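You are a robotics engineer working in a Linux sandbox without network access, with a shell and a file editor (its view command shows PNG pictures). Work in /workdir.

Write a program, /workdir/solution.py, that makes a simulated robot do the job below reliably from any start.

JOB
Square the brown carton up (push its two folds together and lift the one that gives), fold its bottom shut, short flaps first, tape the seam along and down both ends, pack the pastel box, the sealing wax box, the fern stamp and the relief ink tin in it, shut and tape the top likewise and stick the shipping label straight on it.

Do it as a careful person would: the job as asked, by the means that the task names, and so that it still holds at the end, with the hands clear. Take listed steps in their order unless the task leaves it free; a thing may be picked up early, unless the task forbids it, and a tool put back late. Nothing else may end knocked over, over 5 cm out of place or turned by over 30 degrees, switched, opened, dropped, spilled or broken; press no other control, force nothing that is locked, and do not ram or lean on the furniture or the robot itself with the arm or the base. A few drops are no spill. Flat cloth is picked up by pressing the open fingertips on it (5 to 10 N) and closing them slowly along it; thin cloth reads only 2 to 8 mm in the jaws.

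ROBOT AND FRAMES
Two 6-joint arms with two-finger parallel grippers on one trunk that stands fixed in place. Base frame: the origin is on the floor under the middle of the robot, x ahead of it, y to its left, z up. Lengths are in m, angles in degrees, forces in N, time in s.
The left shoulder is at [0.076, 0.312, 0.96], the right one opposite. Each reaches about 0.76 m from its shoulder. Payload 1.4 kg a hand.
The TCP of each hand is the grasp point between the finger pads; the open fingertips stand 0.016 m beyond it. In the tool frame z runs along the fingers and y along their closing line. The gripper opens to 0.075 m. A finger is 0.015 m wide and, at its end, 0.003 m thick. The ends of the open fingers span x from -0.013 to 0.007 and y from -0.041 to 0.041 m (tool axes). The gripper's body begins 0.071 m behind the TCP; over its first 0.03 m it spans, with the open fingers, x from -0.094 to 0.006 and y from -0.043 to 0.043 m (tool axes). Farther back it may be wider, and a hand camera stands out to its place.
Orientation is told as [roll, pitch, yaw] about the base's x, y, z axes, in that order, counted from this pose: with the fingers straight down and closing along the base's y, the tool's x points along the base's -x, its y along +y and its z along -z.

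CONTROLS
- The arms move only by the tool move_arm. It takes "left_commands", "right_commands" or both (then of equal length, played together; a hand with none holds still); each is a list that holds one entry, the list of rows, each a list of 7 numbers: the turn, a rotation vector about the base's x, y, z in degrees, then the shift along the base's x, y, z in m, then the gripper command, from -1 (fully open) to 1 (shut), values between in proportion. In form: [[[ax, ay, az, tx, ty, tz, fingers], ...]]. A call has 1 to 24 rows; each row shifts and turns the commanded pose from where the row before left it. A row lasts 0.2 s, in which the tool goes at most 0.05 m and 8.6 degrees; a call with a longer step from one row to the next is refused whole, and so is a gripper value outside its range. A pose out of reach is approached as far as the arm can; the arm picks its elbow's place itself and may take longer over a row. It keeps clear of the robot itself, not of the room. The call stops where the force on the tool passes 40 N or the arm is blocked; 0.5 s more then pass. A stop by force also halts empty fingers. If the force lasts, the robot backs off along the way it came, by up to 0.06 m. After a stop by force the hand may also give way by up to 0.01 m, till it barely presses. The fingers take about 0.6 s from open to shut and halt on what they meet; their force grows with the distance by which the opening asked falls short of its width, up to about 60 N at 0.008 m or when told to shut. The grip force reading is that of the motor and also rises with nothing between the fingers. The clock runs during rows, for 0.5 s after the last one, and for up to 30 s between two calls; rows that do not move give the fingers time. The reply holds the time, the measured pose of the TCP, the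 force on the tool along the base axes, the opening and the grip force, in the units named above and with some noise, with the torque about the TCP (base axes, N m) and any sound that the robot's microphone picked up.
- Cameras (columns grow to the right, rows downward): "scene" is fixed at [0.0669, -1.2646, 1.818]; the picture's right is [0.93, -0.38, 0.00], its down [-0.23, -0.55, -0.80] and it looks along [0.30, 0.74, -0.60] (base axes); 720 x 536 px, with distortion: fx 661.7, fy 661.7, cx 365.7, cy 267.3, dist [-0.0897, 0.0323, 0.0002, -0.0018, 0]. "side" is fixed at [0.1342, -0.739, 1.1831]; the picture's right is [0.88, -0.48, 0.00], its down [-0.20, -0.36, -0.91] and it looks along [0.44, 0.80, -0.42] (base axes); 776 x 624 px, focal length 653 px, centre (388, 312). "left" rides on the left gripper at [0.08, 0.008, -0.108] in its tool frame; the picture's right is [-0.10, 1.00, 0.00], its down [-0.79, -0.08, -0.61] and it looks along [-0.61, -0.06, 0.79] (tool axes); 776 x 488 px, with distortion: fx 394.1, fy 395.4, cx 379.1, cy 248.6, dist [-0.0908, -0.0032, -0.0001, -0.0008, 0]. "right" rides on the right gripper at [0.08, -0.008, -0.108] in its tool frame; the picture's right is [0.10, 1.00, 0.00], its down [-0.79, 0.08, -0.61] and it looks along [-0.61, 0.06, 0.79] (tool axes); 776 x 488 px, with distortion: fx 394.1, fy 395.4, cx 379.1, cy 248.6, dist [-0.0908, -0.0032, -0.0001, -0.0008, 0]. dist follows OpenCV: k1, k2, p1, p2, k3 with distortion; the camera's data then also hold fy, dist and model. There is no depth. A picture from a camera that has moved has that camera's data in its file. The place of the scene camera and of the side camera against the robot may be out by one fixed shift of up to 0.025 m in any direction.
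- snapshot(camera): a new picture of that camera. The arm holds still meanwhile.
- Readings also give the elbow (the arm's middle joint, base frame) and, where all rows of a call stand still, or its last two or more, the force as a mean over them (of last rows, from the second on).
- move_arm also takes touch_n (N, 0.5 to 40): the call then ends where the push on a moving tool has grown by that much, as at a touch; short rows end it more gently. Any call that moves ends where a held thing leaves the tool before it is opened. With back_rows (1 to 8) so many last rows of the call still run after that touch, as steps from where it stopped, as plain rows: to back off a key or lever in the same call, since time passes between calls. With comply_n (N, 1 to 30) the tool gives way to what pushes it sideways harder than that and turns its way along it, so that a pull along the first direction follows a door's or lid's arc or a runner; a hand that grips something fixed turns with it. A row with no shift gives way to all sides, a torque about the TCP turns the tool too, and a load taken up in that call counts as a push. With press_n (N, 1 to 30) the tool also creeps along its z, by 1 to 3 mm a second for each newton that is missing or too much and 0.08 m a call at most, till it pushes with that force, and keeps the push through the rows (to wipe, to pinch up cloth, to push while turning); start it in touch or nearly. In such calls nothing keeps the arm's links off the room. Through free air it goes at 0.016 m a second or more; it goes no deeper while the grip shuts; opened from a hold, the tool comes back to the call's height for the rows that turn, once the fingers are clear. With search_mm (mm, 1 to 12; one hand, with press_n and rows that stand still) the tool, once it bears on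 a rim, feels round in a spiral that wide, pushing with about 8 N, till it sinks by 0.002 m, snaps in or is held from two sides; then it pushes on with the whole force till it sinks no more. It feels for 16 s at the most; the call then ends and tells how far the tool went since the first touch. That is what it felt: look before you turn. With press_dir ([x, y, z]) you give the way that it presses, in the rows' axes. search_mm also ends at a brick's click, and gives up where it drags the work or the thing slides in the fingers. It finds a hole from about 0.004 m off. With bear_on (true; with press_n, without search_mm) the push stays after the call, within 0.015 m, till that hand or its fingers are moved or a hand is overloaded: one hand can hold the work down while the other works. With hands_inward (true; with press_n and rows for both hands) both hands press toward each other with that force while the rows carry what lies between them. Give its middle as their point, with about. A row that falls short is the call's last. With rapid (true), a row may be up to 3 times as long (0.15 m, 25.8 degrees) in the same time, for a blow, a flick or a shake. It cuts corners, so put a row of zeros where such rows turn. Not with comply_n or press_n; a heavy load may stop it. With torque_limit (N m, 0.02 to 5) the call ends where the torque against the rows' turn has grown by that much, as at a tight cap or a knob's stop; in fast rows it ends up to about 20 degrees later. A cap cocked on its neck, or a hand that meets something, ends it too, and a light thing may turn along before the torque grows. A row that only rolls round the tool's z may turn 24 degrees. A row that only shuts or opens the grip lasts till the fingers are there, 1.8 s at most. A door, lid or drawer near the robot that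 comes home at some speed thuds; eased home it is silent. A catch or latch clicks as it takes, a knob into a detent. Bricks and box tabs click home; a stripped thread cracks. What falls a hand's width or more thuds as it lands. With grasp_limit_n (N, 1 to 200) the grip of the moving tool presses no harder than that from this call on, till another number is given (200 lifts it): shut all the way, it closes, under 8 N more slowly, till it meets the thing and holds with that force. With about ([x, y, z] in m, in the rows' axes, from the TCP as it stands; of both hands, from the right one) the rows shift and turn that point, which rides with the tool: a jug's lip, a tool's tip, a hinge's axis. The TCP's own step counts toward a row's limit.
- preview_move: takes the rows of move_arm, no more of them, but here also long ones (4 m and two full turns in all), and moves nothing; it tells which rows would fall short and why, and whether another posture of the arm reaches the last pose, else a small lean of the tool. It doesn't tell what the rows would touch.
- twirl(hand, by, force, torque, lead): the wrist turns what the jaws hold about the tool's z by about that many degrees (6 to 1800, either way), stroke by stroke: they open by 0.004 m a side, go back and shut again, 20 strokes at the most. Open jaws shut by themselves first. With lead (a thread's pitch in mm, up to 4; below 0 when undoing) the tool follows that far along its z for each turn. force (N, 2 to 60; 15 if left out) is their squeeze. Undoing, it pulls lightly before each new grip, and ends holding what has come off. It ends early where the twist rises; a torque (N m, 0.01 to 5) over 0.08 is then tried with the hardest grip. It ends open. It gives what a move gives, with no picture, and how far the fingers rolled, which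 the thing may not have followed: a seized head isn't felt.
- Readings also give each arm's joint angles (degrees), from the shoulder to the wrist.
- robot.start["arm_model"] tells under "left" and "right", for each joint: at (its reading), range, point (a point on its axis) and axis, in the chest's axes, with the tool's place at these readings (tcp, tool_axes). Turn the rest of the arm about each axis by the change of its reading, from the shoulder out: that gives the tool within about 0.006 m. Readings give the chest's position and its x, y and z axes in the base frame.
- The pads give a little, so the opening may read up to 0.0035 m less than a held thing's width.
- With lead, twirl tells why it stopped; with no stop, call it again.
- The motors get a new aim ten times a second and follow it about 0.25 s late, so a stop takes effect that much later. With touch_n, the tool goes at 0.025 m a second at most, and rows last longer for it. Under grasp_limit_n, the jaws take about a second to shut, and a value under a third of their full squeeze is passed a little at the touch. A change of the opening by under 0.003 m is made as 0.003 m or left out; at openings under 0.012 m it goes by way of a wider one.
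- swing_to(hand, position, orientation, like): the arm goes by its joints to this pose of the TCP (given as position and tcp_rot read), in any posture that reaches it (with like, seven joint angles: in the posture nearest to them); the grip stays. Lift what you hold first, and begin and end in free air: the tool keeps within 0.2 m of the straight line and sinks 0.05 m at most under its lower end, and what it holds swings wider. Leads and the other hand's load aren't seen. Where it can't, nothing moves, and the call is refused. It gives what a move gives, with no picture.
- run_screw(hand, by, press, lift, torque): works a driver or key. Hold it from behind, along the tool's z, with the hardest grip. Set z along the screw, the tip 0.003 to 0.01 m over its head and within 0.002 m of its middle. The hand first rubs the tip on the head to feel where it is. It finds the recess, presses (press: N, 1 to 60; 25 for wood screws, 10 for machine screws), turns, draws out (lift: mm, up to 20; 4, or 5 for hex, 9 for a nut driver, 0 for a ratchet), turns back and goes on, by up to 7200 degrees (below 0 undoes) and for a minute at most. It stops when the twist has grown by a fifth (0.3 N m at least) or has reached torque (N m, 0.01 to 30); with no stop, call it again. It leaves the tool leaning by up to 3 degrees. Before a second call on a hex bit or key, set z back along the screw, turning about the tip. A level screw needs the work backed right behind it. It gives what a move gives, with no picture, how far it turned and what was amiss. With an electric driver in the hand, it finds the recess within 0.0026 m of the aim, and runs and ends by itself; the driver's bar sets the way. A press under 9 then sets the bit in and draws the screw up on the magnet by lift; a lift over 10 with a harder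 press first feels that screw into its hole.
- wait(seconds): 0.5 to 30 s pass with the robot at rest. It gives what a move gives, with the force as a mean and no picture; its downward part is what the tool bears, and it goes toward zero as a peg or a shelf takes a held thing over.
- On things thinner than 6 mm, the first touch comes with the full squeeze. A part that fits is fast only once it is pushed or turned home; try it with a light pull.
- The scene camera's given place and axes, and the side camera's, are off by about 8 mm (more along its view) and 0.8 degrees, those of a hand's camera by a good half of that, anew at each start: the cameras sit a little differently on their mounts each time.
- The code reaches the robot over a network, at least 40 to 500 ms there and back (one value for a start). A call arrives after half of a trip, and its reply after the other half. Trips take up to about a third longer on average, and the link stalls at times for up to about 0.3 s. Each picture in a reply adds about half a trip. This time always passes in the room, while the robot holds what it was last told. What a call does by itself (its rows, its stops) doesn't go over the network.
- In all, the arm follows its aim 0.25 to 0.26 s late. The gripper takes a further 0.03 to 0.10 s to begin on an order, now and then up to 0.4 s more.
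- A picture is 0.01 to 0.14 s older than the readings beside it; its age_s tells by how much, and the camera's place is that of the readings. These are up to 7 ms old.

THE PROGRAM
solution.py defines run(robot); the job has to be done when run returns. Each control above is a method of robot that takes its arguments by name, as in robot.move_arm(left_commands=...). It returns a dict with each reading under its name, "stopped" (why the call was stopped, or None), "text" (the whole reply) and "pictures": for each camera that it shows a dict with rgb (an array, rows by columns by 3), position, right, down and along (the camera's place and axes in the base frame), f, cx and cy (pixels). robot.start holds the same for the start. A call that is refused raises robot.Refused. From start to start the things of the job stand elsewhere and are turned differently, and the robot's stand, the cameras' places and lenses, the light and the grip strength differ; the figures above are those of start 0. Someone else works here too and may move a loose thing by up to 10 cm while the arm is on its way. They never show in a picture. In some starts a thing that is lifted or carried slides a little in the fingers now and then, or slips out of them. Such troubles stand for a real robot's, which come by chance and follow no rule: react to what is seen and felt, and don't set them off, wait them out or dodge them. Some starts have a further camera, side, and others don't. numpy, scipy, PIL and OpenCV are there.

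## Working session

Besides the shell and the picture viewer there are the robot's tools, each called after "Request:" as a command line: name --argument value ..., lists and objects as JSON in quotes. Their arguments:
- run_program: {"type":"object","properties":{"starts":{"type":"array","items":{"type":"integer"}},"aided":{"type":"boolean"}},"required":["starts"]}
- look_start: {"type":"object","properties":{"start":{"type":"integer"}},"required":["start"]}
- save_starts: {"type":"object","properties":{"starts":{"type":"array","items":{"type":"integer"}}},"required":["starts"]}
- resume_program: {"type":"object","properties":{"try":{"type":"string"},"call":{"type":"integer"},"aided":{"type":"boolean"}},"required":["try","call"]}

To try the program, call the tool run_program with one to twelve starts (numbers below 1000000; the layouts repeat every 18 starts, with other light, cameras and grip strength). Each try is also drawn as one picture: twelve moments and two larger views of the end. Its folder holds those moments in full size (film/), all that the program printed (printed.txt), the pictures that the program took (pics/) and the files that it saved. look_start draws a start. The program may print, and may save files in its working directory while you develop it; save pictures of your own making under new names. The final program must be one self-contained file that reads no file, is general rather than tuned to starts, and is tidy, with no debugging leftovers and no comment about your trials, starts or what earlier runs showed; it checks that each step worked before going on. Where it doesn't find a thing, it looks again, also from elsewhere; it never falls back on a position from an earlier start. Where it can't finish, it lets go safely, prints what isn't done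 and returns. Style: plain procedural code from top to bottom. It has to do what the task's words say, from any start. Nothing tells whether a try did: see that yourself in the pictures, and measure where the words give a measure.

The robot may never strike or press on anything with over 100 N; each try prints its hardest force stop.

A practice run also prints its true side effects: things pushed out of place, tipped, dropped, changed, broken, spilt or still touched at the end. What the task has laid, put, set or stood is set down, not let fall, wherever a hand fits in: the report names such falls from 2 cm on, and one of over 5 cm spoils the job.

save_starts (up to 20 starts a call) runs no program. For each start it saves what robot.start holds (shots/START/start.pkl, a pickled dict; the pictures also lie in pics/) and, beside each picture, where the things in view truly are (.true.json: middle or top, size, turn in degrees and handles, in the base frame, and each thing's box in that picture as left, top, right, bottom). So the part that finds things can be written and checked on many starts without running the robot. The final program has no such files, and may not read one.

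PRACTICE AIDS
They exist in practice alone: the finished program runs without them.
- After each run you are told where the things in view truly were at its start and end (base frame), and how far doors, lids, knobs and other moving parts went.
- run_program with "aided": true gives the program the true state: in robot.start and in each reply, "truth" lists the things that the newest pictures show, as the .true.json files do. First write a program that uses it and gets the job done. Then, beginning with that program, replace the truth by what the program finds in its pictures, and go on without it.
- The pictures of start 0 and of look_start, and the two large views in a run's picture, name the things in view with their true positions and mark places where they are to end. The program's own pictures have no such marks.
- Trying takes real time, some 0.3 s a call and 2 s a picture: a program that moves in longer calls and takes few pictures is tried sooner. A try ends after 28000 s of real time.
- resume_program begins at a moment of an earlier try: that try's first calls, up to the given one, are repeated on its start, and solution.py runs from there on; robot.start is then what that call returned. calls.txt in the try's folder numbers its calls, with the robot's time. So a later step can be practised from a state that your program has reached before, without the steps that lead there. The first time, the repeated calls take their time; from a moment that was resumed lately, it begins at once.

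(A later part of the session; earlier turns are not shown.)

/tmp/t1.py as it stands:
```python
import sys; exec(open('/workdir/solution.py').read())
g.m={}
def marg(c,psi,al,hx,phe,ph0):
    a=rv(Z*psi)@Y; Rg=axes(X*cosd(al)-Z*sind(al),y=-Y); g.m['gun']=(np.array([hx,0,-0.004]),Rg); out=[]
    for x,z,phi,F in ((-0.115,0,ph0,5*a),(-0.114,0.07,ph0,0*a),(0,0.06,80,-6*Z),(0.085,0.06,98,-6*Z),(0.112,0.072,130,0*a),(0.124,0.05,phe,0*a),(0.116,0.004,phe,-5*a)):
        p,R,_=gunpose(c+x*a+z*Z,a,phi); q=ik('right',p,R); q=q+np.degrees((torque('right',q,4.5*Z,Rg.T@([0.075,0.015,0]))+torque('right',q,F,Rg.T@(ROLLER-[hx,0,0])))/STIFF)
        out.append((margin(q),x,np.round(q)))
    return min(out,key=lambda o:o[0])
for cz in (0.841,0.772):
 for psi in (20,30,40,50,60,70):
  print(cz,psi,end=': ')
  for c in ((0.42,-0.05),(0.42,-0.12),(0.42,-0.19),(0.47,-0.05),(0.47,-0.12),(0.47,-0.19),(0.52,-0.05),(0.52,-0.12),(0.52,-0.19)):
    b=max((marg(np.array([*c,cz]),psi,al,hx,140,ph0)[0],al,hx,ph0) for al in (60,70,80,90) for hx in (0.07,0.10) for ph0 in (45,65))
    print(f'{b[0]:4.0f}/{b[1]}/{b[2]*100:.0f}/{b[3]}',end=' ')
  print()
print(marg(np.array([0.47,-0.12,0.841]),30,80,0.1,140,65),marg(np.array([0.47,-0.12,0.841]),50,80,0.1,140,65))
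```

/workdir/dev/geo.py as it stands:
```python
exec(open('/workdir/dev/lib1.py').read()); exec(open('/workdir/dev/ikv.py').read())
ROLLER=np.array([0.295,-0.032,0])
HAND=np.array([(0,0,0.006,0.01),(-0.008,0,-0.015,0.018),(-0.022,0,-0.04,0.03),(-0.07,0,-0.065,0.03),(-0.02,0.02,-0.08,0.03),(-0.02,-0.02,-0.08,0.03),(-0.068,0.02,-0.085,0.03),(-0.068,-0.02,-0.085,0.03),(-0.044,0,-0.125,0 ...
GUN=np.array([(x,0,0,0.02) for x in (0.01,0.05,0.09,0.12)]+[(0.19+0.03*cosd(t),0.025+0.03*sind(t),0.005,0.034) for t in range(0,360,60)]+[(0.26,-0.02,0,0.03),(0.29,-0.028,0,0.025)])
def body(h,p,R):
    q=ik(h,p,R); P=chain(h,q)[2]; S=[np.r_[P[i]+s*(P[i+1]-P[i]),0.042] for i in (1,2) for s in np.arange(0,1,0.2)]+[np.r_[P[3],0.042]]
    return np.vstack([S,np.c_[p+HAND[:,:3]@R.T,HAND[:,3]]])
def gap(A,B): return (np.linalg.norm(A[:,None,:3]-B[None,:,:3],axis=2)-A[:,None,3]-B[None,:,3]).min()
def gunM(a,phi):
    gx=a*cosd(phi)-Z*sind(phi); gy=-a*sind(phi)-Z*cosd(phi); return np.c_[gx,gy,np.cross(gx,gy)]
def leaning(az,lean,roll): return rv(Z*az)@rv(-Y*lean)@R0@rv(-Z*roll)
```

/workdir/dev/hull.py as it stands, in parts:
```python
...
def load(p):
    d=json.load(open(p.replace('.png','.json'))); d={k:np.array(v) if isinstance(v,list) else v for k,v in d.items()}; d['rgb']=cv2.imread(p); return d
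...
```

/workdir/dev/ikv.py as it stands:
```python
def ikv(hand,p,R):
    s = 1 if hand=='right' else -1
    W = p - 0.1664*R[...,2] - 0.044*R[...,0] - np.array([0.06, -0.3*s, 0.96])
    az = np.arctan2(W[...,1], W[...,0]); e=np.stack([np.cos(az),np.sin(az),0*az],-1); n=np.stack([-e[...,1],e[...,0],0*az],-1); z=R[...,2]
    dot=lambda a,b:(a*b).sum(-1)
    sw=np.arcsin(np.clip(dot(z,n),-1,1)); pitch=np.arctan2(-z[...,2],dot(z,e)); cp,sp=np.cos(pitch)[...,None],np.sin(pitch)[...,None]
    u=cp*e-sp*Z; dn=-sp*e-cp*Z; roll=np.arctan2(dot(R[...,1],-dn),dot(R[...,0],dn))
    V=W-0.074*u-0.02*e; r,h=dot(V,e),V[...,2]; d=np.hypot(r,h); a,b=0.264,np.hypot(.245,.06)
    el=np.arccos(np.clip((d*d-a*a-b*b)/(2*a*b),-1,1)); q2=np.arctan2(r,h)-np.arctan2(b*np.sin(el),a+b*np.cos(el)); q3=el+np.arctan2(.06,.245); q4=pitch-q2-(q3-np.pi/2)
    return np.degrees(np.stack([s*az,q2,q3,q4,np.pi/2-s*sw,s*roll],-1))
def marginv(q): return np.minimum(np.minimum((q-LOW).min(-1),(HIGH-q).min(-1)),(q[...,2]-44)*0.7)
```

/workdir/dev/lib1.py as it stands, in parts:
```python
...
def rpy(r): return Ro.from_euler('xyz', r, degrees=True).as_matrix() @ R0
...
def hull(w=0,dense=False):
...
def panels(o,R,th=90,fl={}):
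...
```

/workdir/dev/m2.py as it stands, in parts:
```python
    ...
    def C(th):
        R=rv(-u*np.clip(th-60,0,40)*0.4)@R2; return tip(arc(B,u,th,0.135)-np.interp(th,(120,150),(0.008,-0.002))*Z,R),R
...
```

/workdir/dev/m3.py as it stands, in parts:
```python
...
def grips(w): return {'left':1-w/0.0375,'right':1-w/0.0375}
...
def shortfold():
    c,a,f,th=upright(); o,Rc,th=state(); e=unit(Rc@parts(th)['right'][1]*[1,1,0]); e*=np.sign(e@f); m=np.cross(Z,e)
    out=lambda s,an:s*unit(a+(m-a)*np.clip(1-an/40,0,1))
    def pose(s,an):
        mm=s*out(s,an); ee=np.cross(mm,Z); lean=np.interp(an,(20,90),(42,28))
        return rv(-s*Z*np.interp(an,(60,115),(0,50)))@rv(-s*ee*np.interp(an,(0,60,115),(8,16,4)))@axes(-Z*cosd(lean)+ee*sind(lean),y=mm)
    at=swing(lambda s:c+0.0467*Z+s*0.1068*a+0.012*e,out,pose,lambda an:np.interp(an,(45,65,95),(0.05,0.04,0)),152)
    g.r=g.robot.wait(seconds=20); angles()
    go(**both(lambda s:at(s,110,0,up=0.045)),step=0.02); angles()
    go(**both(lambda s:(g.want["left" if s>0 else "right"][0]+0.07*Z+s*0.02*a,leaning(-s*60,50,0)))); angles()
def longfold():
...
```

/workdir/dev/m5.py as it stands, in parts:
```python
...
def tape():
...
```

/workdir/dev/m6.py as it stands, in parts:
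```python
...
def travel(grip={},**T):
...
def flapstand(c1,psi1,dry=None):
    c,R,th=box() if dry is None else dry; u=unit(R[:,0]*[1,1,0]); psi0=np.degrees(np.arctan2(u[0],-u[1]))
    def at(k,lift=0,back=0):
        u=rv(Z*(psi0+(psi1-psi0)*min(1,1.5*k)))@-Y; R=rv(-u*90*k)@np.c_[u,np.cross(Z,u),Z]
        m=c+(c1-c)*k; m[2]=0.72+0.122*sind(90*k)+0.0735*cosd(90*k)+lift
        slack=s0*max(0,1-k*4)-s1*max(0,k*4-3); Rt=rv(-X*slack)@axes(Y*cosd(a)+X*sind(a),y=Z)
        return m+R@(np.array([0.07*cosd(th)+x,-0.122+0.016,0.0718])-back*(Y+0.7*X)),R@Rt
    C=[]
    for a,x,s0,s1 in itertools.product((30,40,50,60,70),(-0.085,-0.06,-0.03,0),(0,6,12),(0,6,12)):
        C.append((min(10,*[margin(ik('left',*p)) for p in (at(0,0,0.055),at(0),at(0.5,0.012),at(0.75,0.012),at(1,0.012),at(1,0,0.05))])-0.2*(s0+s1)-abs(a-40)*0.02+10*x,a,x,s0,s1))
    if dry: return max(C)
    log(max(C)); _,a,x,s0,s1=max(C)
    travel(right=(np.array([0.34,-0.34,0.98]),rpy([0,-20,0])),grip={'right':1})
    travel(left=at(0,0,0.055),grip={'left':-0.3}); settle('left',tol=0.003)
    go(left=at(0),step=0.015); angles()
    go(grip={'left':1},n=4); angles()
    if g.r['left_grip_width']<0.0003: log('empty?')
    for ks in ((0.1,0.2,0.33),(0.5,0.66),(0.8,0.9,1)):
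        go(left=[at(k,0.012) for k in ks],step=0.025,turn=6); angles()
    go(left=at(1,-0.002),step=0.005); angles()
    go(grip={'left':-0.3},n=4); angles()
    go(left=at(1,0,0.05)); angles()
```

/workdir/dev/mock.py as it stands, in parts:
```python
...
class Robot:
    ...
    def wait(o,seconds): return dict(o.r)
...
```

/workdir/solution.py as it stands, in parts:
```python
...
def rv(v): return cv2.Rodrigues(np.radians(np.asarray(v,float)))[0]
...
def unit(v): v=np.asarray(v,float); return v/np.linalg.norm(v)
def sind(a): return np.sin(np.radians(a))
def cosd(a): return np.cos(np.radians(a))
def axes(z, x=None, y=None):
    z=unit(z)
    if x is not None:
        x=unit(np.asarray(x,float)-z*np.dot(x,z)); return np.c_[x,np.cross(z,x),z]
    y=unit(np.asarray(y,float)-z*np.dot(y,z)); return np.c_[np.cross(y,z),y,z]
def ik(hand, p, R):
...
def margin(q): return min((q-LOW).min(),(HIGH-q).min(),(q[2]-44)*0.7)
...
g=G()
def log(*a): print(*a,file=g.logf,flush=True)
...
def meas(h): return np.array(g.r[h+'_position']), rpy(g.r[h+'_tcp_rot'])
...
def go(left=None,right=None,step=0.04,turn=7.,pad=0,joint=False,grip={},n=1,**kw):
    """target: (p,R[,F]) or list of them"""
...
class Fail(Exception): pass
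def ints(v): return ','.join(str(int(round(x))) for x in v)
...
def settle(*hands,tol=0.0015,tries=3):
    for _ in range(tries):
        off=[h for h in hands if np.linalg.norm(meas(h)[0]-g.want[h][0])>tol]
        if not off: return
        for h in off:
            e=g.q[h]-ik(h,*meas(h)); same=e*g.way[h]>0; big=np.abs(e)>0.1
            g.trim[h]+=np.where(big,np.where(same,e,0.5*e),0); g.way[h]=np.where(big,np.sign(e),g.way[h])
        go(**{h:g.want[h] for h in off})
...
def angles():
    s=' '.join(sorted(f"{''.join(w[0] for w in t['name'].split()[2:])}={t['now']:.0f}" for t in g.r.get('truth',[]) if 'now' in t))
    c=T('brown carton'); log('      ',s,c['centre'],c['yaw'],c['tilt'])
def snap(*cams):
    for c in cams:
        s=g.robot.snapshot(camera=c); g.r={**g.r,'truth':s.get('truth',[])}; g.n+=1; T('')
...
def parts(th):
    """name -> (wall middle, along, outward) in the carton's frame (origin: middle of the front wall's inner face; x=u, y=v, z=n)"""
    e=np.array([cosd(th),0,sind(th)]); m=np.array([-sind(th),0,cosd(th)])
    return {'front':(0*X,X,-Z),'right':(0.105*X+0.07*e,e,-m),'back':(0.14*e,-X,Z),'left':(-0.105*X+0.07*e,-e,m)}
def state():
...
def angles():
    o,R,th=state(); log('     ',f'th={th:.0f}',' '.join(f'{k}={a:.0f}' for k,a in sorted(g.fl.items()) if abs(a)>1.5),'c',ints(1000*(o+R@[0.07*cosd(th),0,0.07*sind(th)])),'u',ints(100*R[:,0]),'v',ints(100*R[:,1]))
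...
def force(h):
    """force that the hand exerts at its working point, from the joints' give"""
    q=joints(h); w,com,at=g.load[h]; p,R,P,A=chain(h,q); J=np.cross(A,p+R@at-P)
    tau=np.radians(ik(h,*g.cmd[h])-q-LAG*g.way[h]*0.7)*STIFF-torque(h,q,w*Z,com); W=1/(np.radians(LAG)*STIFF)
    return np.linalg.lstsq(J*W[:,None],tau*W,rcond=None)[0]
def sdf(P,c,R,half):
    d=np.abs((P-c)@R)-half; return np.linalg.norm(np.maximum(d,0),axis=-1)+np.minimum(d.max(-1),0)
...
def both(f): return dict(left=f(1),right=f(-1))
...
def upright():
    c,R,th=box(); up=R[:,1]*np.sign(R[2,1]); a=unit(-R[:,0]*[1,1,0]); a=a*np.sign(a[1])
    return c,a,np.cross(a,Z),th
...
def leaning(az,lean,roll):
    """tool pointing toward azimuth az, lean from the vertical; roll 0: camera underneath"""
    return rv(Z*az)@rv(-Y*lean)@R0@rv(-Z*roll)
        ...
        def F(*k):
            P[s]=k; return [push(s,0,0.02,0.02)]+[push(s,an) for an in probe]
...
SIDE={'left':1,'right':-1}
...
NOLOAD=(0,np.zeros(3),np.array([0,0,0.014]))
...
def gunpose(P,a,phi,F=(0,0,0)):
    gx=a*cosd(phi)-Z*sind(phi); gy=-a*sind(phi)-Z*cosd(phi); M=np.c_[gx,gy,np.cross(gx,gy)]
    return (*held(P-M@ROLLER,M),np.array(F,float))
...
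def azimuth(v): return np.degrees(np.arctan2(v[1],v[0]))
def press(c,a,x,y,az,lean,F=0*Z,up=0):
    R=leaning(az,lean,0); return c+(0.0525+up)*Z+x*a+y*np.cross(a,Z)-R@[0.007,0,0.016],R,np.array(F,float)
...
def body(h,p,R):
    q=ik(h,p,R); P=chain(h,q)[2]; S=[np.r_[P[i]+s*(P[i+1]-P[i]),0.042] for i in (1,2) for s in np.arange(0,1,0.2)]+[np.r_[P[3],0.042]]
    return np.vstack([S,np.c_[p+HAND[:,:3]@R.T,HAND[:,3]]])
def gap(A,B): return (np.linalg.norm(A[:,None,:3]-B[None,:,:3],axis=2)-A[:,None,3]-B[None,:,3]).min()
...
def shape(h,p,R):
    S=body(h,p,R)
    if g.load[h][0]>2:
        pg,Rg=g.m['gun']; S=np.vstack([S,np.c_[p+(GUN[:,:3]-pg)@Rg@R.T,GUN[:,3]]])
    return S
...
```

```bash
cd /workdir; python3 - <<'E'
s=open('/tmp/t1.py').read()
s=s[:s.index('for cz')]+'''
for cz in (0.841,0.772):
 for psi in (-10,0,10,20):
  print(cz,psi,end=': ')
  for c in ((0.42,-0.05),(0.42,-0.12),(0.42,-0.19),(0.47,-0.05),(0.47,-0.12),(0.47,-0.19),(0.52,-0.05),(0.52,-0.12),(0.52,-0.19)):
    b=max((marg(np.array([*c,cz]),psi,al,hx,140,ph0)[0],al,hx,ph0) for al in (70,80,90,100) for hx in (0.07,0.10) for ph0 in (65,))
    print(f'{b[0]:4.0f}/{b[1]}/{b[2]*100:.0f}',end=' ')
  print()
for psi in (0,10,20): print(marg(np.array([0.47,-0.12,0.841]),psi,90,0.1,140,65),marg(np.array([0.47,-0.12,0.772]),psi,90,0.1,140,65))
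'''
open('/tmp/t1.py','w').write(s)
E
python3 /tmp/t1.py | sed 's/np.float64//g'; cat dev/geo.py | tail -4
```

```text
0.841 -10:   -4/100/10    7/90/10   13/90/7  -22/70/7    4/100/7   18/90/10  -22/70/7   -1/100/10   14/90/10 
0.841 0:    5/100/7   16/90/7   20/90/10   -1/100/10   20/90/10   26/90/10   -5/100/10   12/100/7   27/90/10 
0.841 10:   20/90/10   23/90/10   26/90/10   15/90/10   27/90/7   31/90/7   10/100/7   27/90/10   36/90/7 
0.841 20:   26/90/10   29/90/10   30/90/7   28/90/10   34/90/7   34/90/7   25/90/10   35/90/7   35/90/7 
0.772 -10:  -22/70/7   -0/90/7    6/80/10  -22/70/7   -6/90/7   10/80/10  -22/70/7   -9/90/10   10/90/7 
0.772 0:   -4/90/7   10/90/7   13/90/7   -3/90/10   13/80/10   17/80/10  -18/100/10    7/90/7   22/80/10 
0.772 10:   12/80/10   14/80/10   17/80/10   12/90/7   20/80/10   23/80/10   10/90/10   23/80/10   29/80/10 
0.772 20:   18/80/10   20/80/10   23/80/10   24/80/10   27/80/10   31/80/10   24/90/7   32/80/10   33/80/10 
((19.975946054405018), 0.124, array([ 62.,  45.,  73., -32., 152., -53.])) ((-0.3906371578816845), -0.115, array([-13.,  16., 157., -88.,  71.,  32.]))
((26.74937913866851), -0.115, array([-15.,   6., 141., -61.,  58.,  32.])) ((7.03613850508583), -0.115, array([-15.,  22., 145., -81.,  58.,  32.]))
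((30.999511614721605), -0.115, array([-16.,  15., 129., -57.,  48.,  32.])) ((14.773680640337687), -0.115, array([-16.,  29., 132., -73.,  48.,  32.]))
def gap(A,B): return (np.linalg.norm(A[:,None,:3]-B[None,:,:3],axis=2)-A[:,None,3]-B[None,:,3]).min()
def gunM(a,phi):
    gx=a*cosd(phi)-Z*sind(phi); gy=-a*sind(phi)-Z*cosd(phi); return np.c_[gx,gy,np.cross(gx,gy)]
def leaning(az,lean,roll): return rv(Z*az)@rv(-Y*lean)@R0@rv(-Z*roll)
```

```bash
cd /workdir; cat > /tmp/t2.py <<'E'
import sys; exec(open('/workdir/solution.py').read())
g.m={}; g.load={'right':(4.5,0,0),'left':(0,0,0)}
def study(c,psi,al,hx,phe):
    a=rv(Z*psi)@Y; Rg=axes(X*cosd(al)-Z*sind(al),y=-Y); g.m['gun']=(np.array([hx,0,-0.004]),Rg); S=[]; m=99
    for x,z,phi in ((-0.03,0.065,70),(0.03,0.065,80),(0.085,0.065,98),(0.112,0.072,125),(0.124,0.05,phe),(0.12,0.01,phe),(0.14,0.01,115)):
        p,R,_=gunpose(c+x*a+z*Z,a,phi); m=min(m,margin(ik('right',p,R))); S.append(shape('right',p,R))
    S=np.vstack(S); out=[]
    for x,y,d,lean in itertools.product((-0.08,-0.04,0,0.04,0.08),(0.055,-0.055),range(-150,30,15),(45,55,65,75)):
        p,R,_=press(c,a,x,y,psi+d,lean); q=ik('left',p,R)
        if margin(q)<8: continue
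        B=body('left',p,R); cl=(sdf(B[12:,:3],c,np.c_[a,Z,np.cross(a,Z)],np.array([0.107,0.052,0.072]))-B[12:,3])[2:].min()
        if cl<-0.003: continue
        out.append((round(gap(B,S)*1000),x,y,d,lean,round(margin(q)),round(m)))
    return max(out)
for cz in (0.841,0.772):
 for psi in (10,20,30,40,50):
  for c in ((0.45,-0.1),(0.45,-0.18)):
    print(cz,psi,c,study(np.array([*c,cz]),psi,85,0.1,140))
E
python3 /tmp/t2.py | sed 's/np.float64//g'
```

```text
0.841 10 (0.45, -0.1) (-37, 0.08, -0.055, -45, 75, 31, 26)
0.841 10 (0.45, -0.18) (-39, 0.08, 0.055, -105, 65, 19, 30)
0.841 20 (0.45, -0.1) (-20, 0.08, 0.055, -120, 55, 18, 32)
0.841 20 (0.45, -0.18) (-21, 0.08, 0.055, -120, 75, 21, 36)
0.841 30 (0.45, -0.1) (-7, 0.08, 0.055, -120, 55, 32, 40)
0.841 30 (0.45, -0.18) (14, 0.08, 0.055, -135, 75, 17, 33)
0.841 40 (0.45, -0.1) (27, 0.08, 0.055, -150, 75, 13, 35)
0.841 40 (0.45, -0.18) (30, 0.04, 0.055, -150, 75, 9, 23)
0.841 50 (0.45, -0.1) (31, 0, 0.055, -150, 75, 18, 27)
0.841 50 (0.45, -0.18) (31, 0, 0.055, -150, 75, 17, 11)
0.772 10 (0.45, -0.1) (-21, 0.08, 0.055, -105, 65, 27, 26)
0.772 10 (0.45, -0.18) (-31, 0.08, 0.055, -105, 55, 15, 27)
0.772 20 (0.45, -0.1) (-3, 0.08, 0.055, -120, 65, 25, 32)
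0.772 20 (0.45, -0.18) (-10, 0.08, 0.055, -120, 55, 16, 23)
0.772 30 (0.45, -0.1) (18, 0.08, 0.055, -135, 75, 13, 25)
0.772 30 (0.45, -0.18) (22, 0.08, 0.055, -135, 75, 17, 15)
0.772 40 (0.45, -0.1) (29, 0, 0.055, -135, 75, 22, 17)
0.772 40 (0.45, -0.18) (30, 0.04, 0.055, -150, 75, 12, 8)
0.772 50 (0.45, -0.1) (31, 0, 0.055, -150, 75, 18, 10)
0.772 50 (0.45, -0.18) (31, 0, 0.055, -150, 75, 19, 1)
```

```bash
cd /workdir; cat > dev/m7.py <<'E'
def swing(hinge,out,pose,width,goal,rad=0.057,ahead=11):
    """both hands push a flap each, with the shut fingertips or with the pad of the outer finger"""
    def normal(s,an): return out(s,an)*cosd(an)+Z*sind(an)
    def local(s,R,w,an): return np.array([0.007*np.clip(-4*normal(s,an)@R[:,0],-1,1),np.sign(R[:,1]@out(s,0))*w/2,0.016])
    def at(s,an,w,gap=0,up=0,F=0):
        r=Z*cosd(an)-out(s,an)*sind(an); n=normal(s,an); R=pose(s,an)
        gap+=0.02*max(0,R[:,2]@n)
        return hinge(s)+rad*r+(0.00175+gap)*n+up*Z-R@local(s,R,w[s],an),R,-F*n
    def jaws(w): return {h:1-w[s]/0.0375 for h,s in SIDE.items()}
    w=width(0)
    if g.m.get('dry'):
        for an in (0,30,60,90,120,150):
            if an<goal+10: print(an,[(round(margin(ik(h,*at(s,an,width(an),0,0.04*(an==0))[:2]))),ints(ik(h,*at(s,an,width(an))[:2]))) for h,s in SIDE.items()],round(1000*gap(*[body(h,*at(s,an,width(an))[:2]) for h,s in SIDE.items()])))
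        raise Fail('dry')
    travel(**both(lambda s:at(s,0,w,0.015,0.04)),grip=jaws(w)); settle('left','right',tol=0.003)
    go(**both(lambda s:at(s,0,w,0.012)),step=0.01); settle('left','right',tol=0.003); angles()
    go(**both(lambda s:at(s,5,w,F=3)),step=0.006); angles()
    last={1:0,-1:0}
    for i in range(24):
        A={}; F={}
        for h,s in SIDE.items():
            p,R=meas(h); d=p+R@local(s,R,g.r[h+'_grip_width'],last[s])-hinge(s); o=out(s,30)
            A[s]=np.degrees(np.arctan2(-d@o,d[2]))+2; F[s]=np.clip(-force(h)@(o*cosd(A[s])+Z*sind(A[s])),2,11)
        log('      est',ints(A.values()),ints(F.values()))
        if min(A.values())>goal-7 or (min(A.values())>125 and all(A[s]-last[s]<1.5 for s in A)): break
        step=ahead*(1 if min(A.values())<40 else 1.5)
        B={s:min(goal,A[s]+step,min(A.values())+step+8) for s in A}; w=width(min(A.values()))
        go(**both(lambda s:at(s,B[s],w,F=F[s]*np.interp(A[s]-last[s],(3,step),(1.1,0.85)))),step=0.008,n=2,grip=jaws(w)); angles(); last=A
        if abs(g.th-90)>25: raise Fail('sheared')
    else: raise Fail('flap stuck')
    return at,w
def shortfold():
    c,a,f,th=upright(); o,Rc,th=state(); e=unit(Rc@parts(th)['right'][1]*[1,1,0]); e*=np.sign(e@f); m=np.cross(Z,e)
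    out=lambda s,an:s*unit(a+(m-a)*np.clip(1-an/40,0,1))
    def pose(s,an):
        mm=s*out(s,an); ee=np.cross(mm,Z); lean=np.interp(an,(20,90),(42,28))
        if s>0: return leaning(azimuth(-mm),np.interp(an,(20,90,140),(56,38,22)),0)
        return rv(Z*np.interp(an,(60,115),(0,35)))@rv(ee*np.interp(an,(0,60,115),(8,16,10)))@axes(-Z*cosd(lean)+ee*sind(lean),y=mm)
    at,w=swing(lambda s:c+0.0467*Z+s*0.1068*a+0.006*e,out,pose,lambda an:{1:0,-1:np.interp(an,(45,65,95),(0.05,0.04,0))},152)
    g.r=g.robot.wait(seconds=15); angles()
    go(**both(lambda s:at(s,110,w,up=0.045)),step=0.02); angles()
    go(**both(lambda s:(at(s,110,w,up=0.11)[0]+s*0.02*a,pose(s,20)))); angles()
def longfold():
    c,a,f,th=upright(); off=0.008
    def pose(s,an):
        if s<0: return leaning(azimuth(f)-8,58,0)
        return rv(a*np.interp(an,(0,50,90),(8,20,12)))@leaning(azimuth(-a),52,0)
    at,w=swing(lambda s:c+0.0507*Z+s*0.0718*f+s*off*a,lambda s,an:s*f,pose,lambda an:{1:np.interp(an,(10,40,60),(0.045,0.032,0.02)),-1:0},90,0.056)
    go(**both(lambda s:at(s,90,w,F=7)),n=3); angles(); snap('side'); g.r=g.robot.wait(seconds=10); angles()
    go(**both(lambda s:[at(s,75,w),at(s,55,w,0.005),at(s,40,w,0.015,0.03)]),step=0.015); angles()
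E
sed -i 's/\$(ls dev\/m6.py 2>\/dev\/null)/$(ls dev\/m[6-9].py)/' dev/b
cat > dev/e30.py <<'E'
def main():
    flapstand(np.array([0.46,-0.13,0]),46)
    shortfold(); longfold(); snap('side')
E
dev/b e30
cat > /tmp/dry.py <<'E'
import sys; exec(open('/workdir/solution.py').read())
g.m={'dry':1}; g.logf=sys.stdout; g.fl={}; g.load={'left':NOLOAD,'right':NOLOAD}
def fake(c,psi,up=-1):
    global state
    a=rv(Z*psi)@Y; R=np.c_[-a,up*Z,np.cross(-a,up*Z)]; state=lambda:(np.array(c)-0.07*R[:,2],R,90)
E
cat > /tmp/t3.py <<'E'
exec(open('/tmp/dry.py').read())
for c,psi in (((0.46,-0.13,0.841),45),((0.48,-0.15,0.841),35),((0.46,-0.13,0.772),42)):
    fake(c,psi)
    for f in (shortfold,longfold):
        print(c,psi,f.__name__)
        try: f()
        except Fail: pass
E
python3 /tmp/t3.py
```

```text
(0.46, -0.13, 0.841) 45 shortfold
0 [(49, '48,8,120,-4,92,1'), (22, '5,25,84,40,59,-28')] 162
30 [(46, '47,15,109,2,92,1'), (28, '8,25,84,42,59,-25')] 105
60 [(34, '47,26,92,16,91,1'), (25, '9,30,80,49,59,-25')] 52
90 [(25, '47,35,80,26,91,1'), (13, '11,43,62,66,60,-48')] 30
120 [(17, '47,44,68,39,91,2'), (8, '11,50,56,72,60,-66')] 19
150 [(16, '47,47,67,44,91,2'), (6, '9,55,52,72,60,-69')] 47
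(0.46, -0.13, 0.841) 45 longfold
0 [(20, '39,32,81,15,80,2'), (42, '7,-14,141,-1,65,-17')] 105
30 [(26, '39,33,81,14,76,9'), (39, '11,-8,136,-4,68,-14')] 68
60 [(29, '40,34,85,8,75,11'), (41, '14,-2,134,-8,70,-13')] 31
90 [(31, '43,35,89,4,81,8'), (39, '15,4,136,-16,71,-12')] 13
(0.48, -0.15, 0.841) 35 shortfold
0 [(43, '41,15,111,-1,78,-8'), (24, '2,23,88,35,63,-21')] 162
30 [(39, '42,22,100,5,80,-8'), (30, '5,23,87,37,62,-18')] 105
60 [(26, '44,33,81,20,82,-8'), (26, '6,29,82,44,62,-17')] 52
90 [(16, '44,43,67,32,83,-8'), (14, '7,42,65,62,62,-41')] 30
120 [(5, '45,54,52,47,85,-9'), (10, '7,49,59,67,61,-59')] 19
150 [(4, '45,57,49,53,86,-9'), (8, '5,53,56,67,61,-62')] 47
(0.48, -0.15, 0.841) 35 longfold
0 [(4, '37,44,61,26,71,-5'), (41, '9,-15,142,-4,75,-10')] 105
30 [(12, '38,44,61,25,67,1'), (39, '12,-7,136,-6,77,-8')] 68
60 [(16, '38,44,67,19,66,3'), (41, '14,-1,134,-10,79,-7')] 31
90 [(21, '41,44,74,12,72,0'), (40, '14,5,135,-18,79,-7')] 13
(0.46, -0.13, 0.772) 42 shortfold
0 [(51, '45,16,128,-20,88,-1'), (34, '5,26,98,23,61,-25')] 162
30 [(51, '46,23,117,-13,88,-1'), (38, '8,26,98,25,60,-22')] 105
60 [(39, '46,32,100,2,89,-1'), (34, '9,32,93,32,60,-21')] 52
90 [(31, '46,41,88,13,89,-2'), (23, '10,44,76,50,61,-45')] 30
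120 [(23, '46,49,76,26,89,-2'), (18, '10,52,69,56,61,-63')] 19
150 [(21, '46,52,74,32,89,-2'), (15, '8,57,65,56,60,-66')] 47
(0.46, -0.13, 0.772) 42 longfold
0 [(28, '38,37,88,3,77,0'), (28, '9,-5,152,-23,69,-14')] 105
30 [(31, '39,38,89,2,73,6'), (28, '13,2,147,-25,72,-12')] 68
60 [(33, '39,40,91,-3,72,9'), (32, '15,9,143,-28,74,-10')] 31
90 [(35, '42,42,94,-8,78,6'), (32, '16,16,143,-36,75,-10')] 13
```

```bash
cd /workdir; sed -i 's/flapstand(np.array(\[0.46,-0.13,0\]),46)/flapstand(np.array([0.45,-0.135,0]),44)/' dev/e30.py; sed -i 's/return rv(Z\*np.interp(an,(60,115),(0,35)))/return rv(Z*np.interp(an,(60,115),(0,28)))/' dev/m7.py; dev/b e30
```

```text
(no output)
```

Request:
resume_program --try "017_start0" --call 27 --aided true

```text
start 0: the program ran to its end; ended at 92 s after 17 calls; force stops 0; side effects: order carton right bottom is still touched; order carton left bottom is still touched; order carton back bottom is still touched; picture: runs/049_start0/film.png
truly, at the start (base frame, m): brown carton middle [0.54, -0.063, 0.722], turned -111.0 degrees; pastel box middle [0.405, 0.252, 0.731], turned -26.0 degrees; brown carton inside top [0.498, -0.047, 0.793], turned -111.0 degrees; sealing wax box middle [0.414, 0.148, 0.73], turned -4.0 degrees; fern stamp middle [0.572, 0.229, 0.732], turned -149.0 degrees; relief ink tin middle [0.535, 0.124, 0.737], turned 62.0 degrees; shipping label middle [0.703, 0.185, 0.795], turned -78.0 degrees; brown carton back bottom flap middle [0.409, -0.163, 0.731], turned to 0.0 degrees (shut 90.0, open 0.0); brown carton front bottom flap middle [0.459, -0.032, 0.722], turned to 0.0 degrees (shut 90.0, open 0.0); brown carton right bottom flap middle [0.4, -0.197, 0.724], turned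 to -0.0 degrees (shut 90.0, open 0.0); brown carton left bottom flap middle [0.476, -0.001, 0.728], turned to 0.0 degrees (shut 90.0, open 0.0); brown carton back wall middle [0.489, -0.194, 0.731], turned to 178.0 degrees (shut 90.0, open 0.0); brown carton right wall middle [0.477, -0.227, 0.724], turned to 2.0 degrees (shut 90.0, open 0.0); brown carton left wall middle [0.553, -0.031, 0.728], turned to 2.0 degrees (shut 90.0, open 0.0); brown carton back top flap middle [0.57, -0.225, 0.731], turned to 0.0 degrees (shut 90.0, open 0.0); brown carton right top flap middle [0.554, -0.256, 0.724], turned to -0.0 degrees (shut 90.0, open 0.0)
truly, at the end (base frame, m): brown carton middle [0.366, -0.169, 0.841], turned -27.0 degrees; pastel box middle [0.405, 0.252, 0.731], turned -26.0 degrees; brown carton inside top [0.398, -0.105, 0.886], turned -27.0 degrees; sealing wax box middle [0.414, 0.148, 0.73], turned -4.0 degrees; fern stamp middle [0.572, 0.229, 0.732], turned -149.0 degrees; shipping label middle [0.703, 0.185, 0.795], turned -78.0 degrees; brown carton right bottom flap middle [0.519, -0.177, 0.924], turned to 6.7 degrees (shut 90.0, open 0.0); brown carton left bottom flap middle [0.333, -0.084, 0.924], turned to 2.3 degrees (shut 90.0, open 0.0); brown carton back bottom flap middle [0.488, -0.094, 0.928], turned to -1.3 degrees (shut 90.0, open 0.0); brown carton left wall middle [0.332, -0.083, 0.841], turned to 57.3 degrees (shut 90.0, open 0.0); brown carton right wall middle [0.522, -0.181, 0.841], turned to 57.3 degrees (shut 90.0, open 0.0); brown carton front bottom flap middle [0.366, -0.169, 0.928], turned to 0.6 degrees (shut 90.0, open 0.0); brown carton back wall middle [0.488, -0.095, 0.841], turned to 122.7 degrees (shut 90.0,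 open 0.0); brown carton left top flap middle [0.332, -0.082, 0.759], turned to -1.4 degrees (shut 90.0, open 0.0); brown carton right top flap middle [0.521, -0.181, 0.759], turned to -0.0 degrees (shut 90.0, open 0.0); brown carton back top flap middle [0.488, -0.094, 0.755], turned to -0.2 degrees (shut 90.0, open 0.0)
truly, parts that move: brown carton back bottom flap turns from 90 (shut) to 0 (open) degrees: 0 at the start, -6.5 to 0.7 on the way, -1.3 at the end; brown carton front bottom flap turns from 90 (shut) to 0 (open) degrees: 0 at the start, -0.1 to 0.6 on the way, 0.6 at the end; brown carton right bottom flap turns from 90 (shut) to 0 (open) degrees: -0 at the start, -0 to 6.7 on the way, 6.7 at the end; brown carton left bottom flap turns from 90 (shut) to 0 (open) degrees: 0 at the start, 0 to 2.3 on the way, 2.3 at the end; brown carton back wall turns from 90 (shut) to 0 (open) degrees: 178 at the start, 97.1 to 178 on the way, 122.7 at the end; brown carton right wall turns from 90 (shut) to 0 (open) degrees: 2 at the start, 2 to 82.9 on the way, 57.3 at the end; brown carton left wall turns from 90 (shut) to 0 (open) degrees: 2 at the start, 2 to 82.9 on the way, 57.3 at the end; brown carton back top flap turns from 90 (shut) to 0 (open) degrees: 0 at the start, -0.2 to 0 on the way, -0.2 at the end
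```

```bash
cd /workdir; dev/r
```

```text
/workdir/runs/049_start0
resumed /workdir/runs/017_start0/hist.pkl 55.4 55.4(7.0, 70, 0, 12, 0) travel right 4 (0, 0)
t58.8 R e0,-1,2/0 F0,0,-2 travel left 4 (6, 0)
t62.7 L e-3,0,0/0 F-1,1,0
t64.7 L e-1,0,0/0 F0,0,0 th=82 c 553,-74,793 psi=-26 up=0
t66.9 L e2,-5,18/5 F0,1,-3 th=78 bb=-6 c 554,-78,794 psi=-28 up=-3
t69.5 L e-1,0,-2/0 F1,-1,-1 th=78 bb=-4 c 527,-85,838 psi=6 up=-45
t72.1 L e1,3,3/2 F0,0,-1 th=78 bb=-6 c 500,-88,857 psi=40 up=-78
t74.6 L e2,1,8/1 F1,-2,-2 th=69 c 448,-114,843 psi=43 
t76.2 L e3,0,21/3 F4,-4,-4 th=69 c 448,-114,843 psi=43 TEXT ["left hand out of reach, approached as far as the arm can: row 1 (row 1: the arm can't take that pose from th
t78.3 L e3,-1,22/3 F4,-4,-4 th=69 c 451,-117,841 psi=43 
t79.8 L e-2,1,0/4 F-7,6,0 th=69 c 451,-117,841 psi=43 travel left 4 (0, 6) travel right 24 (0, 6)
t83.3 L e-2,0,-5/3 F-4,7,2 R e1,1,2/0 F1,0,-1
t84.5 L e-10,7,-17/3 F-4,7,4
t85.7 L e1,-1,2/0 F-4,7,3
t87.9 L e3,1,-1/2 F-3,3,0 R e-2,0,0/0 F1,0,-1 th=69 c 451,-117,841 psi=43 
t89.5 L e3,-7,5/4 F-3,5,1 R e-8,12,-1/3 F-1,1,0 th=64 c 424,-129,841 psi=62 est 12,19 2,2
t91.1 L e-1,-5,7/5 F-5,7,3 R e6,-3,1/2 F-2,1,0 th=57 rb=7 c 427,-132,841 psi=63 FAIL sheared
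```

```bash
cd /workdir; grep -n "TEXT" runs/049_start0/log.txt | cut -c1-400; cat > /tmp/t3.py <<'E'
exec(open('/tmp/dry.py').read())
H=pickle.load(open('/workdir/runs/049_start0/hist.pkl','rb'))
for e in H[2:11]:
    print(round(e[0]['t'],1),ints(np.delete(e[0]['left_joint angles'],2)),'|',ints(ik('left',*e[1]['left'])),'|',ints(1000*np.array(e[0]['left_position'])),e[0].get('left_grip_width'))
E
python3 /tmp/t3.py; dev/pics "" 1 2 2 2>/dev/null; ls runs/049_start0/film | head -20
```

```text
19:   TEXT ["left hand out of reach, approached as far as the arm can: row 1 (row 1: the arm can't take that pose from this posture; short by 0.0 m and 4.0 degrees"]
64.7 27,50,122,-72,24,-88 | 27,50,121,-71,25,-87 | 444,-42,865 0.0484
66.9 27,49,121,-74,24,-89 | 27,50,121,-71,25,-87 | 447,-47,884 0.0024
69.5 45,28,116,-43,73,-65 | 45,27,115,-42,74,-64 | 460,-113,969 0.0024
72.1 49,29,94,-16,103,-30 | 49,30,93,-14,103,-28 | 496,-112,1006 0.0024
74.6 40,30,97,-18,84,-3 | 39,31,98,-18,84,-2 | 510,-90,968 0.0024
76.2 40,30,99,-22,84,-2 | 39,33,99,-21,84,-2 | 511,-92,966 0.0024
78.3 40,30,98,-22,84,-3 | 39,33,99,-21,84,-2 | 511,-92,968 0.0484
79.8 39,20,108,-20,84,-3 | 39,20,104,-13,83,-3 | 482,-65,998 0.0484
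83.3 36,1,120,4,63,-19 | 36,4,115,11,64,-19 | 369,-5,983 0.0
00_53s.png
01_59s.png
02_59s.png
03_65s.png
04_72s.png
05_78s.png
06_78s.png
07_83s.png
08_90s.png
09_92s.png
10_92s.png
11_92s.png
```

```bash
cd /workdir; python3 - <<'E'
s=open('dev/m6.py').read()
s=s.replace("itertools.product((30,40,50,60,70),(-0.085,-0.06,-0.03,0),(0,6,12),(0,6,12))","itertools.product((30,40,50,55),(-0.085,-0.06,-0.03,0),(0,6,12,18),(0,6,12))")
open('dev/m6.py','w').write(s)
s=open('dev/m7.py').read()
s=s.replace("np.sign(R[:,1]@out(s,0))*w/2,0.016])","round(R[:,1]@out(s,0))*w/2,0.016])")
s=s.replace("lambda an:{1:0,-1:np.interp(an,(45,65,95),(0.05,0.04,0))}","lambda an:{1:np.interp(an,(40,80),(0.05,0.01)),-1:np.interp(an,(45,65,95),(0.05,0.04,0))}")
s=s.replace("(0.045,0.032,0.02)),-1:0}","(0.045,0.032,0.02)),-1:np.interp(an,(40,70),(0.06,0.01))}")
s=s.replace("if s>0: return leaning(azimuth(-mm),","if s>0: return leaning(azimuth(-a-mm),")
s=s.replace("leaning(azimuth(f)-8,58,0)","leaning(azimuth(f),58,0)")
open('dev/m7.py','w').write(s)
E
dev/b e30 017_start0 27
```

```text
   WARN ('left', array([ 15.,  59.,  48.,  35.,  44., -44.]))
   WARN ('left', array([ 15.,  61.,  44.,  38.,  44., -45.]))
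   WARN ('left', array([ 15.,  66.,  35.,  45.,  42., -48.]))
FAIL reach
 calls 19
```

Request:
resume_program --try "017_start0" --call 27 --aided true

```text
start 0: the program ran to its end; ended at 92 s after 17 calls; force stops 0; side effects: order carton back bottom is still touched; order carton right bottom is still touched; order carton left bottom is still touched; picture: runs/050_start0/film.png
truly, at the start (base frame, m): brown carton middle [0.54, -0.063, 0.722], turned -111.0 degrees; pastel box middle [0.405, 0.252, 0.731], turned -26.0 degrees; brown carton inside top [0.498, -0.047, 0.793], turned -111.0 degrees; sealing wax box middle [0.414, 0.148, 0.73], turned -4.0 degrees; fern stamp middle [0.572, 0.229, 0.732], turned -149.0 degrees; relief ink tin middle [0.535, 0.124, 0.737], turned 62.0 degrees; shipping label middle [0.703, 0.185, 0.795], turned -78.0 degrees; brown carton back bottom flap middle [0.409, -0.163, 0.731], turned to 0.0 degrees (shut 90.0, open 0.0); brown carton front bottom flap middle [0.459, -0.032, 0.722], turned to 0.0 degrees (shut 90.0, open 0.0); brown carton right bottom flap middle [0.4, -0.197, 0.724], turned to -0.0 degrees (shut 90.0, open 0.0); brown carton left bottom flap middle [0.476, -0.001, 0.728], turned to 0.0 degrees (shut 90.0, open 0.0); brown carton back wall middle [0.489, -0.194, 0.731], turned to 178.0 degrees (shut 90.0, open 0.0); brown carton right wall middle [0.477, -0.227, 0.724], turned to 2.0 degrees (shut 90.0, open 0.0); brown carton left wall middle [0.553, -0.031, 0.728], turned to 2.0 degrees (shut 90.0, open 0.0); brown carton back top flap middle [0.57, -0.225, 0.731], turned to 0.0 degrees (shut 90.0, open 0.0); brown carton right top flap middle [0.554, -0.256,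 0.724], turned to -0.0 degrees (shut 90.0, open 0.0)
truly, at the end (base frame, m): brown carton middle [0.364, -0.189, 0.841], turned -15.0 degrees; pastel box middle [0.405, 0.252, 0.731], turned -26.0 degrees; brown carton inside top [0.382, -0.12, 0.886], turned -15.0 degrees; sealing wax box middle [0.414, 0.148, 0.73], turned -4.0 degrees; fern stamp middle [0.572, 0.229, 0.732], turned -149.0 degrees; shipping label middle [0.703, 0.185, 0.795], turned -78.0 degrees; brown carton right bottom flap middle [0.515, -0.164, 0.924], turned to 5.3 degrees (shut 90.0, open 0.0); brown carton back bottom flap middle [0.464, -0.087, 0.928], turned to -0.4 degrees (shut 90.0, open 0.0); brown carton left bottom flap middle [0.312, -0.111, 0.924], turned to 2.4 degrees (shut 90.0, open 0.0); brown carton right wall middle [0.517, -0.166, 0.841], turned to 59.3 degrees (shut 90.0, open 0.0); brown carton left wall middle [0.311, -0.11, 0.841], turned to 59.3 degrees (shut 90.0, open 0.0); brown carton back wall middle [0.464, -0.087, 0.841], turned to 120.7 degrees (shut 90.0, open 0.0); brown carton front bottom flap middle [0.364, -0.189, 0.928], turned to 0.9 degrees (shut 90.0, open 0.0); brown carton left top flap middle [0.311, -0.11, 0.759], turned to 0.0 degrees (shut 90.0, open 0.0); brown carton right top flap middle [0.517, -0.166, 0.759], turned to -0.0 degrees (shut 90.0, open 0.0); brown carton back top flap middle [0.464, -0.087, 0.755], turned to -0.1 degrees (shut 90.0, open 0.0)
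truly, parts that move: brown carton back bottom flap turns from 90 (shut) to 0 (open) degrees: 0 at the start, -7.8 to 0.3 on the way, -0.4 at the end; brown carton front bottom flap turns from 90 (shut) to 0 (open) degrees: 0 at the start, -0.1 to 0.9 on the way, 0.9 at the end; brown carton right bottom flap turns from 90 (shut) to 0 (open) degrees: -0 at the start, -0 to 5.3 on the way, 5.3 at the end; brown carton left bottom flap turns from 90 (shut) to 0 (open) degrees: 0 at the start, -1.9 to 3.7 on the way, 2.4 at the end; brown carton back wall turns from 90 (shut) to 0 (open) degrees: 178 at the start, 97.1 to 178 on the way, 120.7 at the end; brown carton right wall turns from 90 (shut) to 0 (open) degrees: 2 at the start, 2 to 82.9 on the way, 59.3 at the end; brown carton left wall turns from 90 (shut) to 0 (open) degrees: 2 at the start, 2 to 82.9 on the way, 59.3 at the end; brown carton back top flap turns from 90 (shut) to 0 (open) degrees: 0 at the start, -0.1 to 0 on the way, -0.1 at the end
```

```bash
cd /workdir; dev/r
```

```text
/workdir/runs/050_start0
resumed /workdir/runs/017_start0/hist.pkl 55.4 55.4(6.449999999999999, 55, -0.085, 12, 0) travel right 4 (0, 0)
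t59.0 R e1,-1,3/1 F0,0,-2 travel left 4 (6, 0)
t62.5 L e-1,1,-2/0 F0,0,0
t64.5 L e-2,0,-2/0 F1,-1,-1 th=83 c 549,-74,793 psi=-24 up=-0
t66.7 L e1,-4,16/5 F1,0,-4 th=78 bb=-8 c 548,-77,793 psi=-26 up=-1
t69.4 L e-1,0,-1/0 F-1,1,1 th=78 bb=-5 c 522,-87,838 psi=7 up=-44
t72.0 L e3,2,3/1 F-2,0,0 th=78 bb=-4 c 495,-96,860 psi=42 up=-81
t74.4 L e3,1,3/1 F0,-1,-1 th=71 c 447,-118,842 psi=43 
t76.0 L e4,-1,16/2 F4,-4,-5 th=71 c 448,-119,841 psi=43 
t78.6 L e4,-1,18/2 F4,-4,-5 th=71 c 448,-119,841 psi=43 
t80.0 L e0,1,4/1 F0,0,0 th=72 c 447,-113,841 psi=47 travel left 4 (0, 6) travel right 15 (0, 6)
t83.5 L e-2,-1,-3/1 F-1,1,1 R e0,2,-2/1 F0,0,1
t84.7 L e0,4,-2/1 F-2,2,2
t85.9 L e0,0,0/0 F-1,2,2
t87.9 L e1,0,-1/0 F0,0,0 R e-1,0,0/0 F1,0,-1 th=72 c 447,-113,841 psi=47 
t89.5 L e2,-7,6/2 F1,-1,0 R e-9,11,-2/3 F-1,0,1 th=69 lb=4 rb=4 c 418,-135,842 psi=69 est 11,20 2,2
t91.1 L e-2,-5,5/2 F2,-1,-2 R e2,2,0/1 F-3,0,1 th=59 rb=5 c 414,-138,841 psi=75 FAIL sheared
```

```bash
cd /workdir
python3 - <<'E'
s=open('dev/m7.py').read()
s=s.replace("""        if s>0: return leaning(azimuth(-a-mm),np.interp(an,(20,90,140),(56,38,22)),0)
        return rv(Z*np.interp(an,(60,115),(0,28)))@rv(ee*np.interp(an,(0,60,115),(8,16,10)))""","""        return rv(-s*Z*np.interp(an,(60,115),(0,50)))@rv(-s*ee*np.interp(an,(0,60,115),(8,16,4)))""")
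s=s.replace("+0.006*e,out,pose,lambda an:{1:np.interp(an,(40,80),(0.05,0.01)),-1:np.interp(an,(45,65,95),(0.05,0.04,0))}","+0.012*e,out,pose,lambda an:dict.fromkeys((1,-1),np.interp(an,(45,65,95),(0.05,0.04,0)))")
s=s.replace("s*0.02*a,pose(s,20))","s*0.02*a,leaning(-s*60,50,0))")
s+='''
def turn(c1,psi1):
    c,a,f,th=upright(); psi0=azimuth(f); o,R,th=state(); P=panels(o,R,th,g.fl); H=hull(0.03); C=[]
    def at(k,side,x,lean,back=0,lift=0):
        psi=psi0+(psi1-psi0)*k; m=c+(c1-c)*k; m[2]=c[2]; R=leaning(psi-90,lean,0)
        return m+rv(Z*psi)@[side*0.0718,x,0.106+lift]-back*unit(R[:,2]-Z),R
    for k in itertools.product((1,-1),(-0.03,0,0.03),(30,40,50)):
        p,R=at(0,*k); d=min(sdf(p+H@R.T,*b).min() for n,b in P.items() if n[0] in 'lr')
        C.append((min(15,*[margin(ik('left',*at(s,*k,b))) for s in (0,0.5,1) for b in (0,0.05)])+min(d,0.015)*2000-abs(k[1])*30,k))
    log(max(C)); k=max(C)[1]
    travel(left=at(0,*k,0.05),grip={'left':0}); settle('left',tol=0.003)
    go(left=at(0,*k),step=0.015); go(grip={'left':1},n=4); angles()
    go(left=[at(s,*k,0,0.006) for s in (0,0.25,0.5,0.75,1)],step=0.02,turn=5); angles()
    go(left=at(1,*k),n=2); go(grip={'left':0},n=4); go(left=at(1,*k,0.06)); angles()
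def shut():
    c,a,f,th=upright(); az=azimuth(-a)
    def L(an,F,up=0):
        w=np.interp(an,(45,70),(0.07,0.044)); return dict(left=press(c,a,0.04,0,az,48,-F*Z,(0.0718-w/2)/np.tan(np.radians(an))+up),grip={'left':1-w/0.0375})
    travel(**L(45,0,0.035)); settle('left',tol=0.003)
    for an,F in ((50,2),(62,5),(75,8),(90,10),(90,11)): go(**L(an,F),step=0.008,n=3); angles()
'''
open('dev/m7.py','w').write(s)
E
cat > dev/e31.py <<'E'
def main():
    travel(right=(np.array([0.34,-0.36,0.98]),rpy([0,-20,0])),grip={'right':1})
    turn(np.array([0.45,-0.13,0]),44); longfold(); shut(); snap('side')
E
grep -n " 140\.[0-9] s" runs/048_start0/calls.txt; dev/b e31 048_start0 59
```

```text
62:62 140.6 s move_arm
   WARN ('left', array([ 29.,  59.,  13.,  69.,  46., -36.]))
FAIL reach
 calls 41
```

```bash
cd /workdir; dev/b e31 048_start0 62; grep -v "^t\|^   " /tmp/mock_start0/log.txt
```

```text
   WARN ('left', array([ 29.,  59.,  13.,  75.,  43., -44.]))
FAIL reach
 calls 43
resumed /workdir/runs/048_start0/hist.pkl 140.6 140.6
(45.0, (-1, 0, 50))
FAIL reach
```

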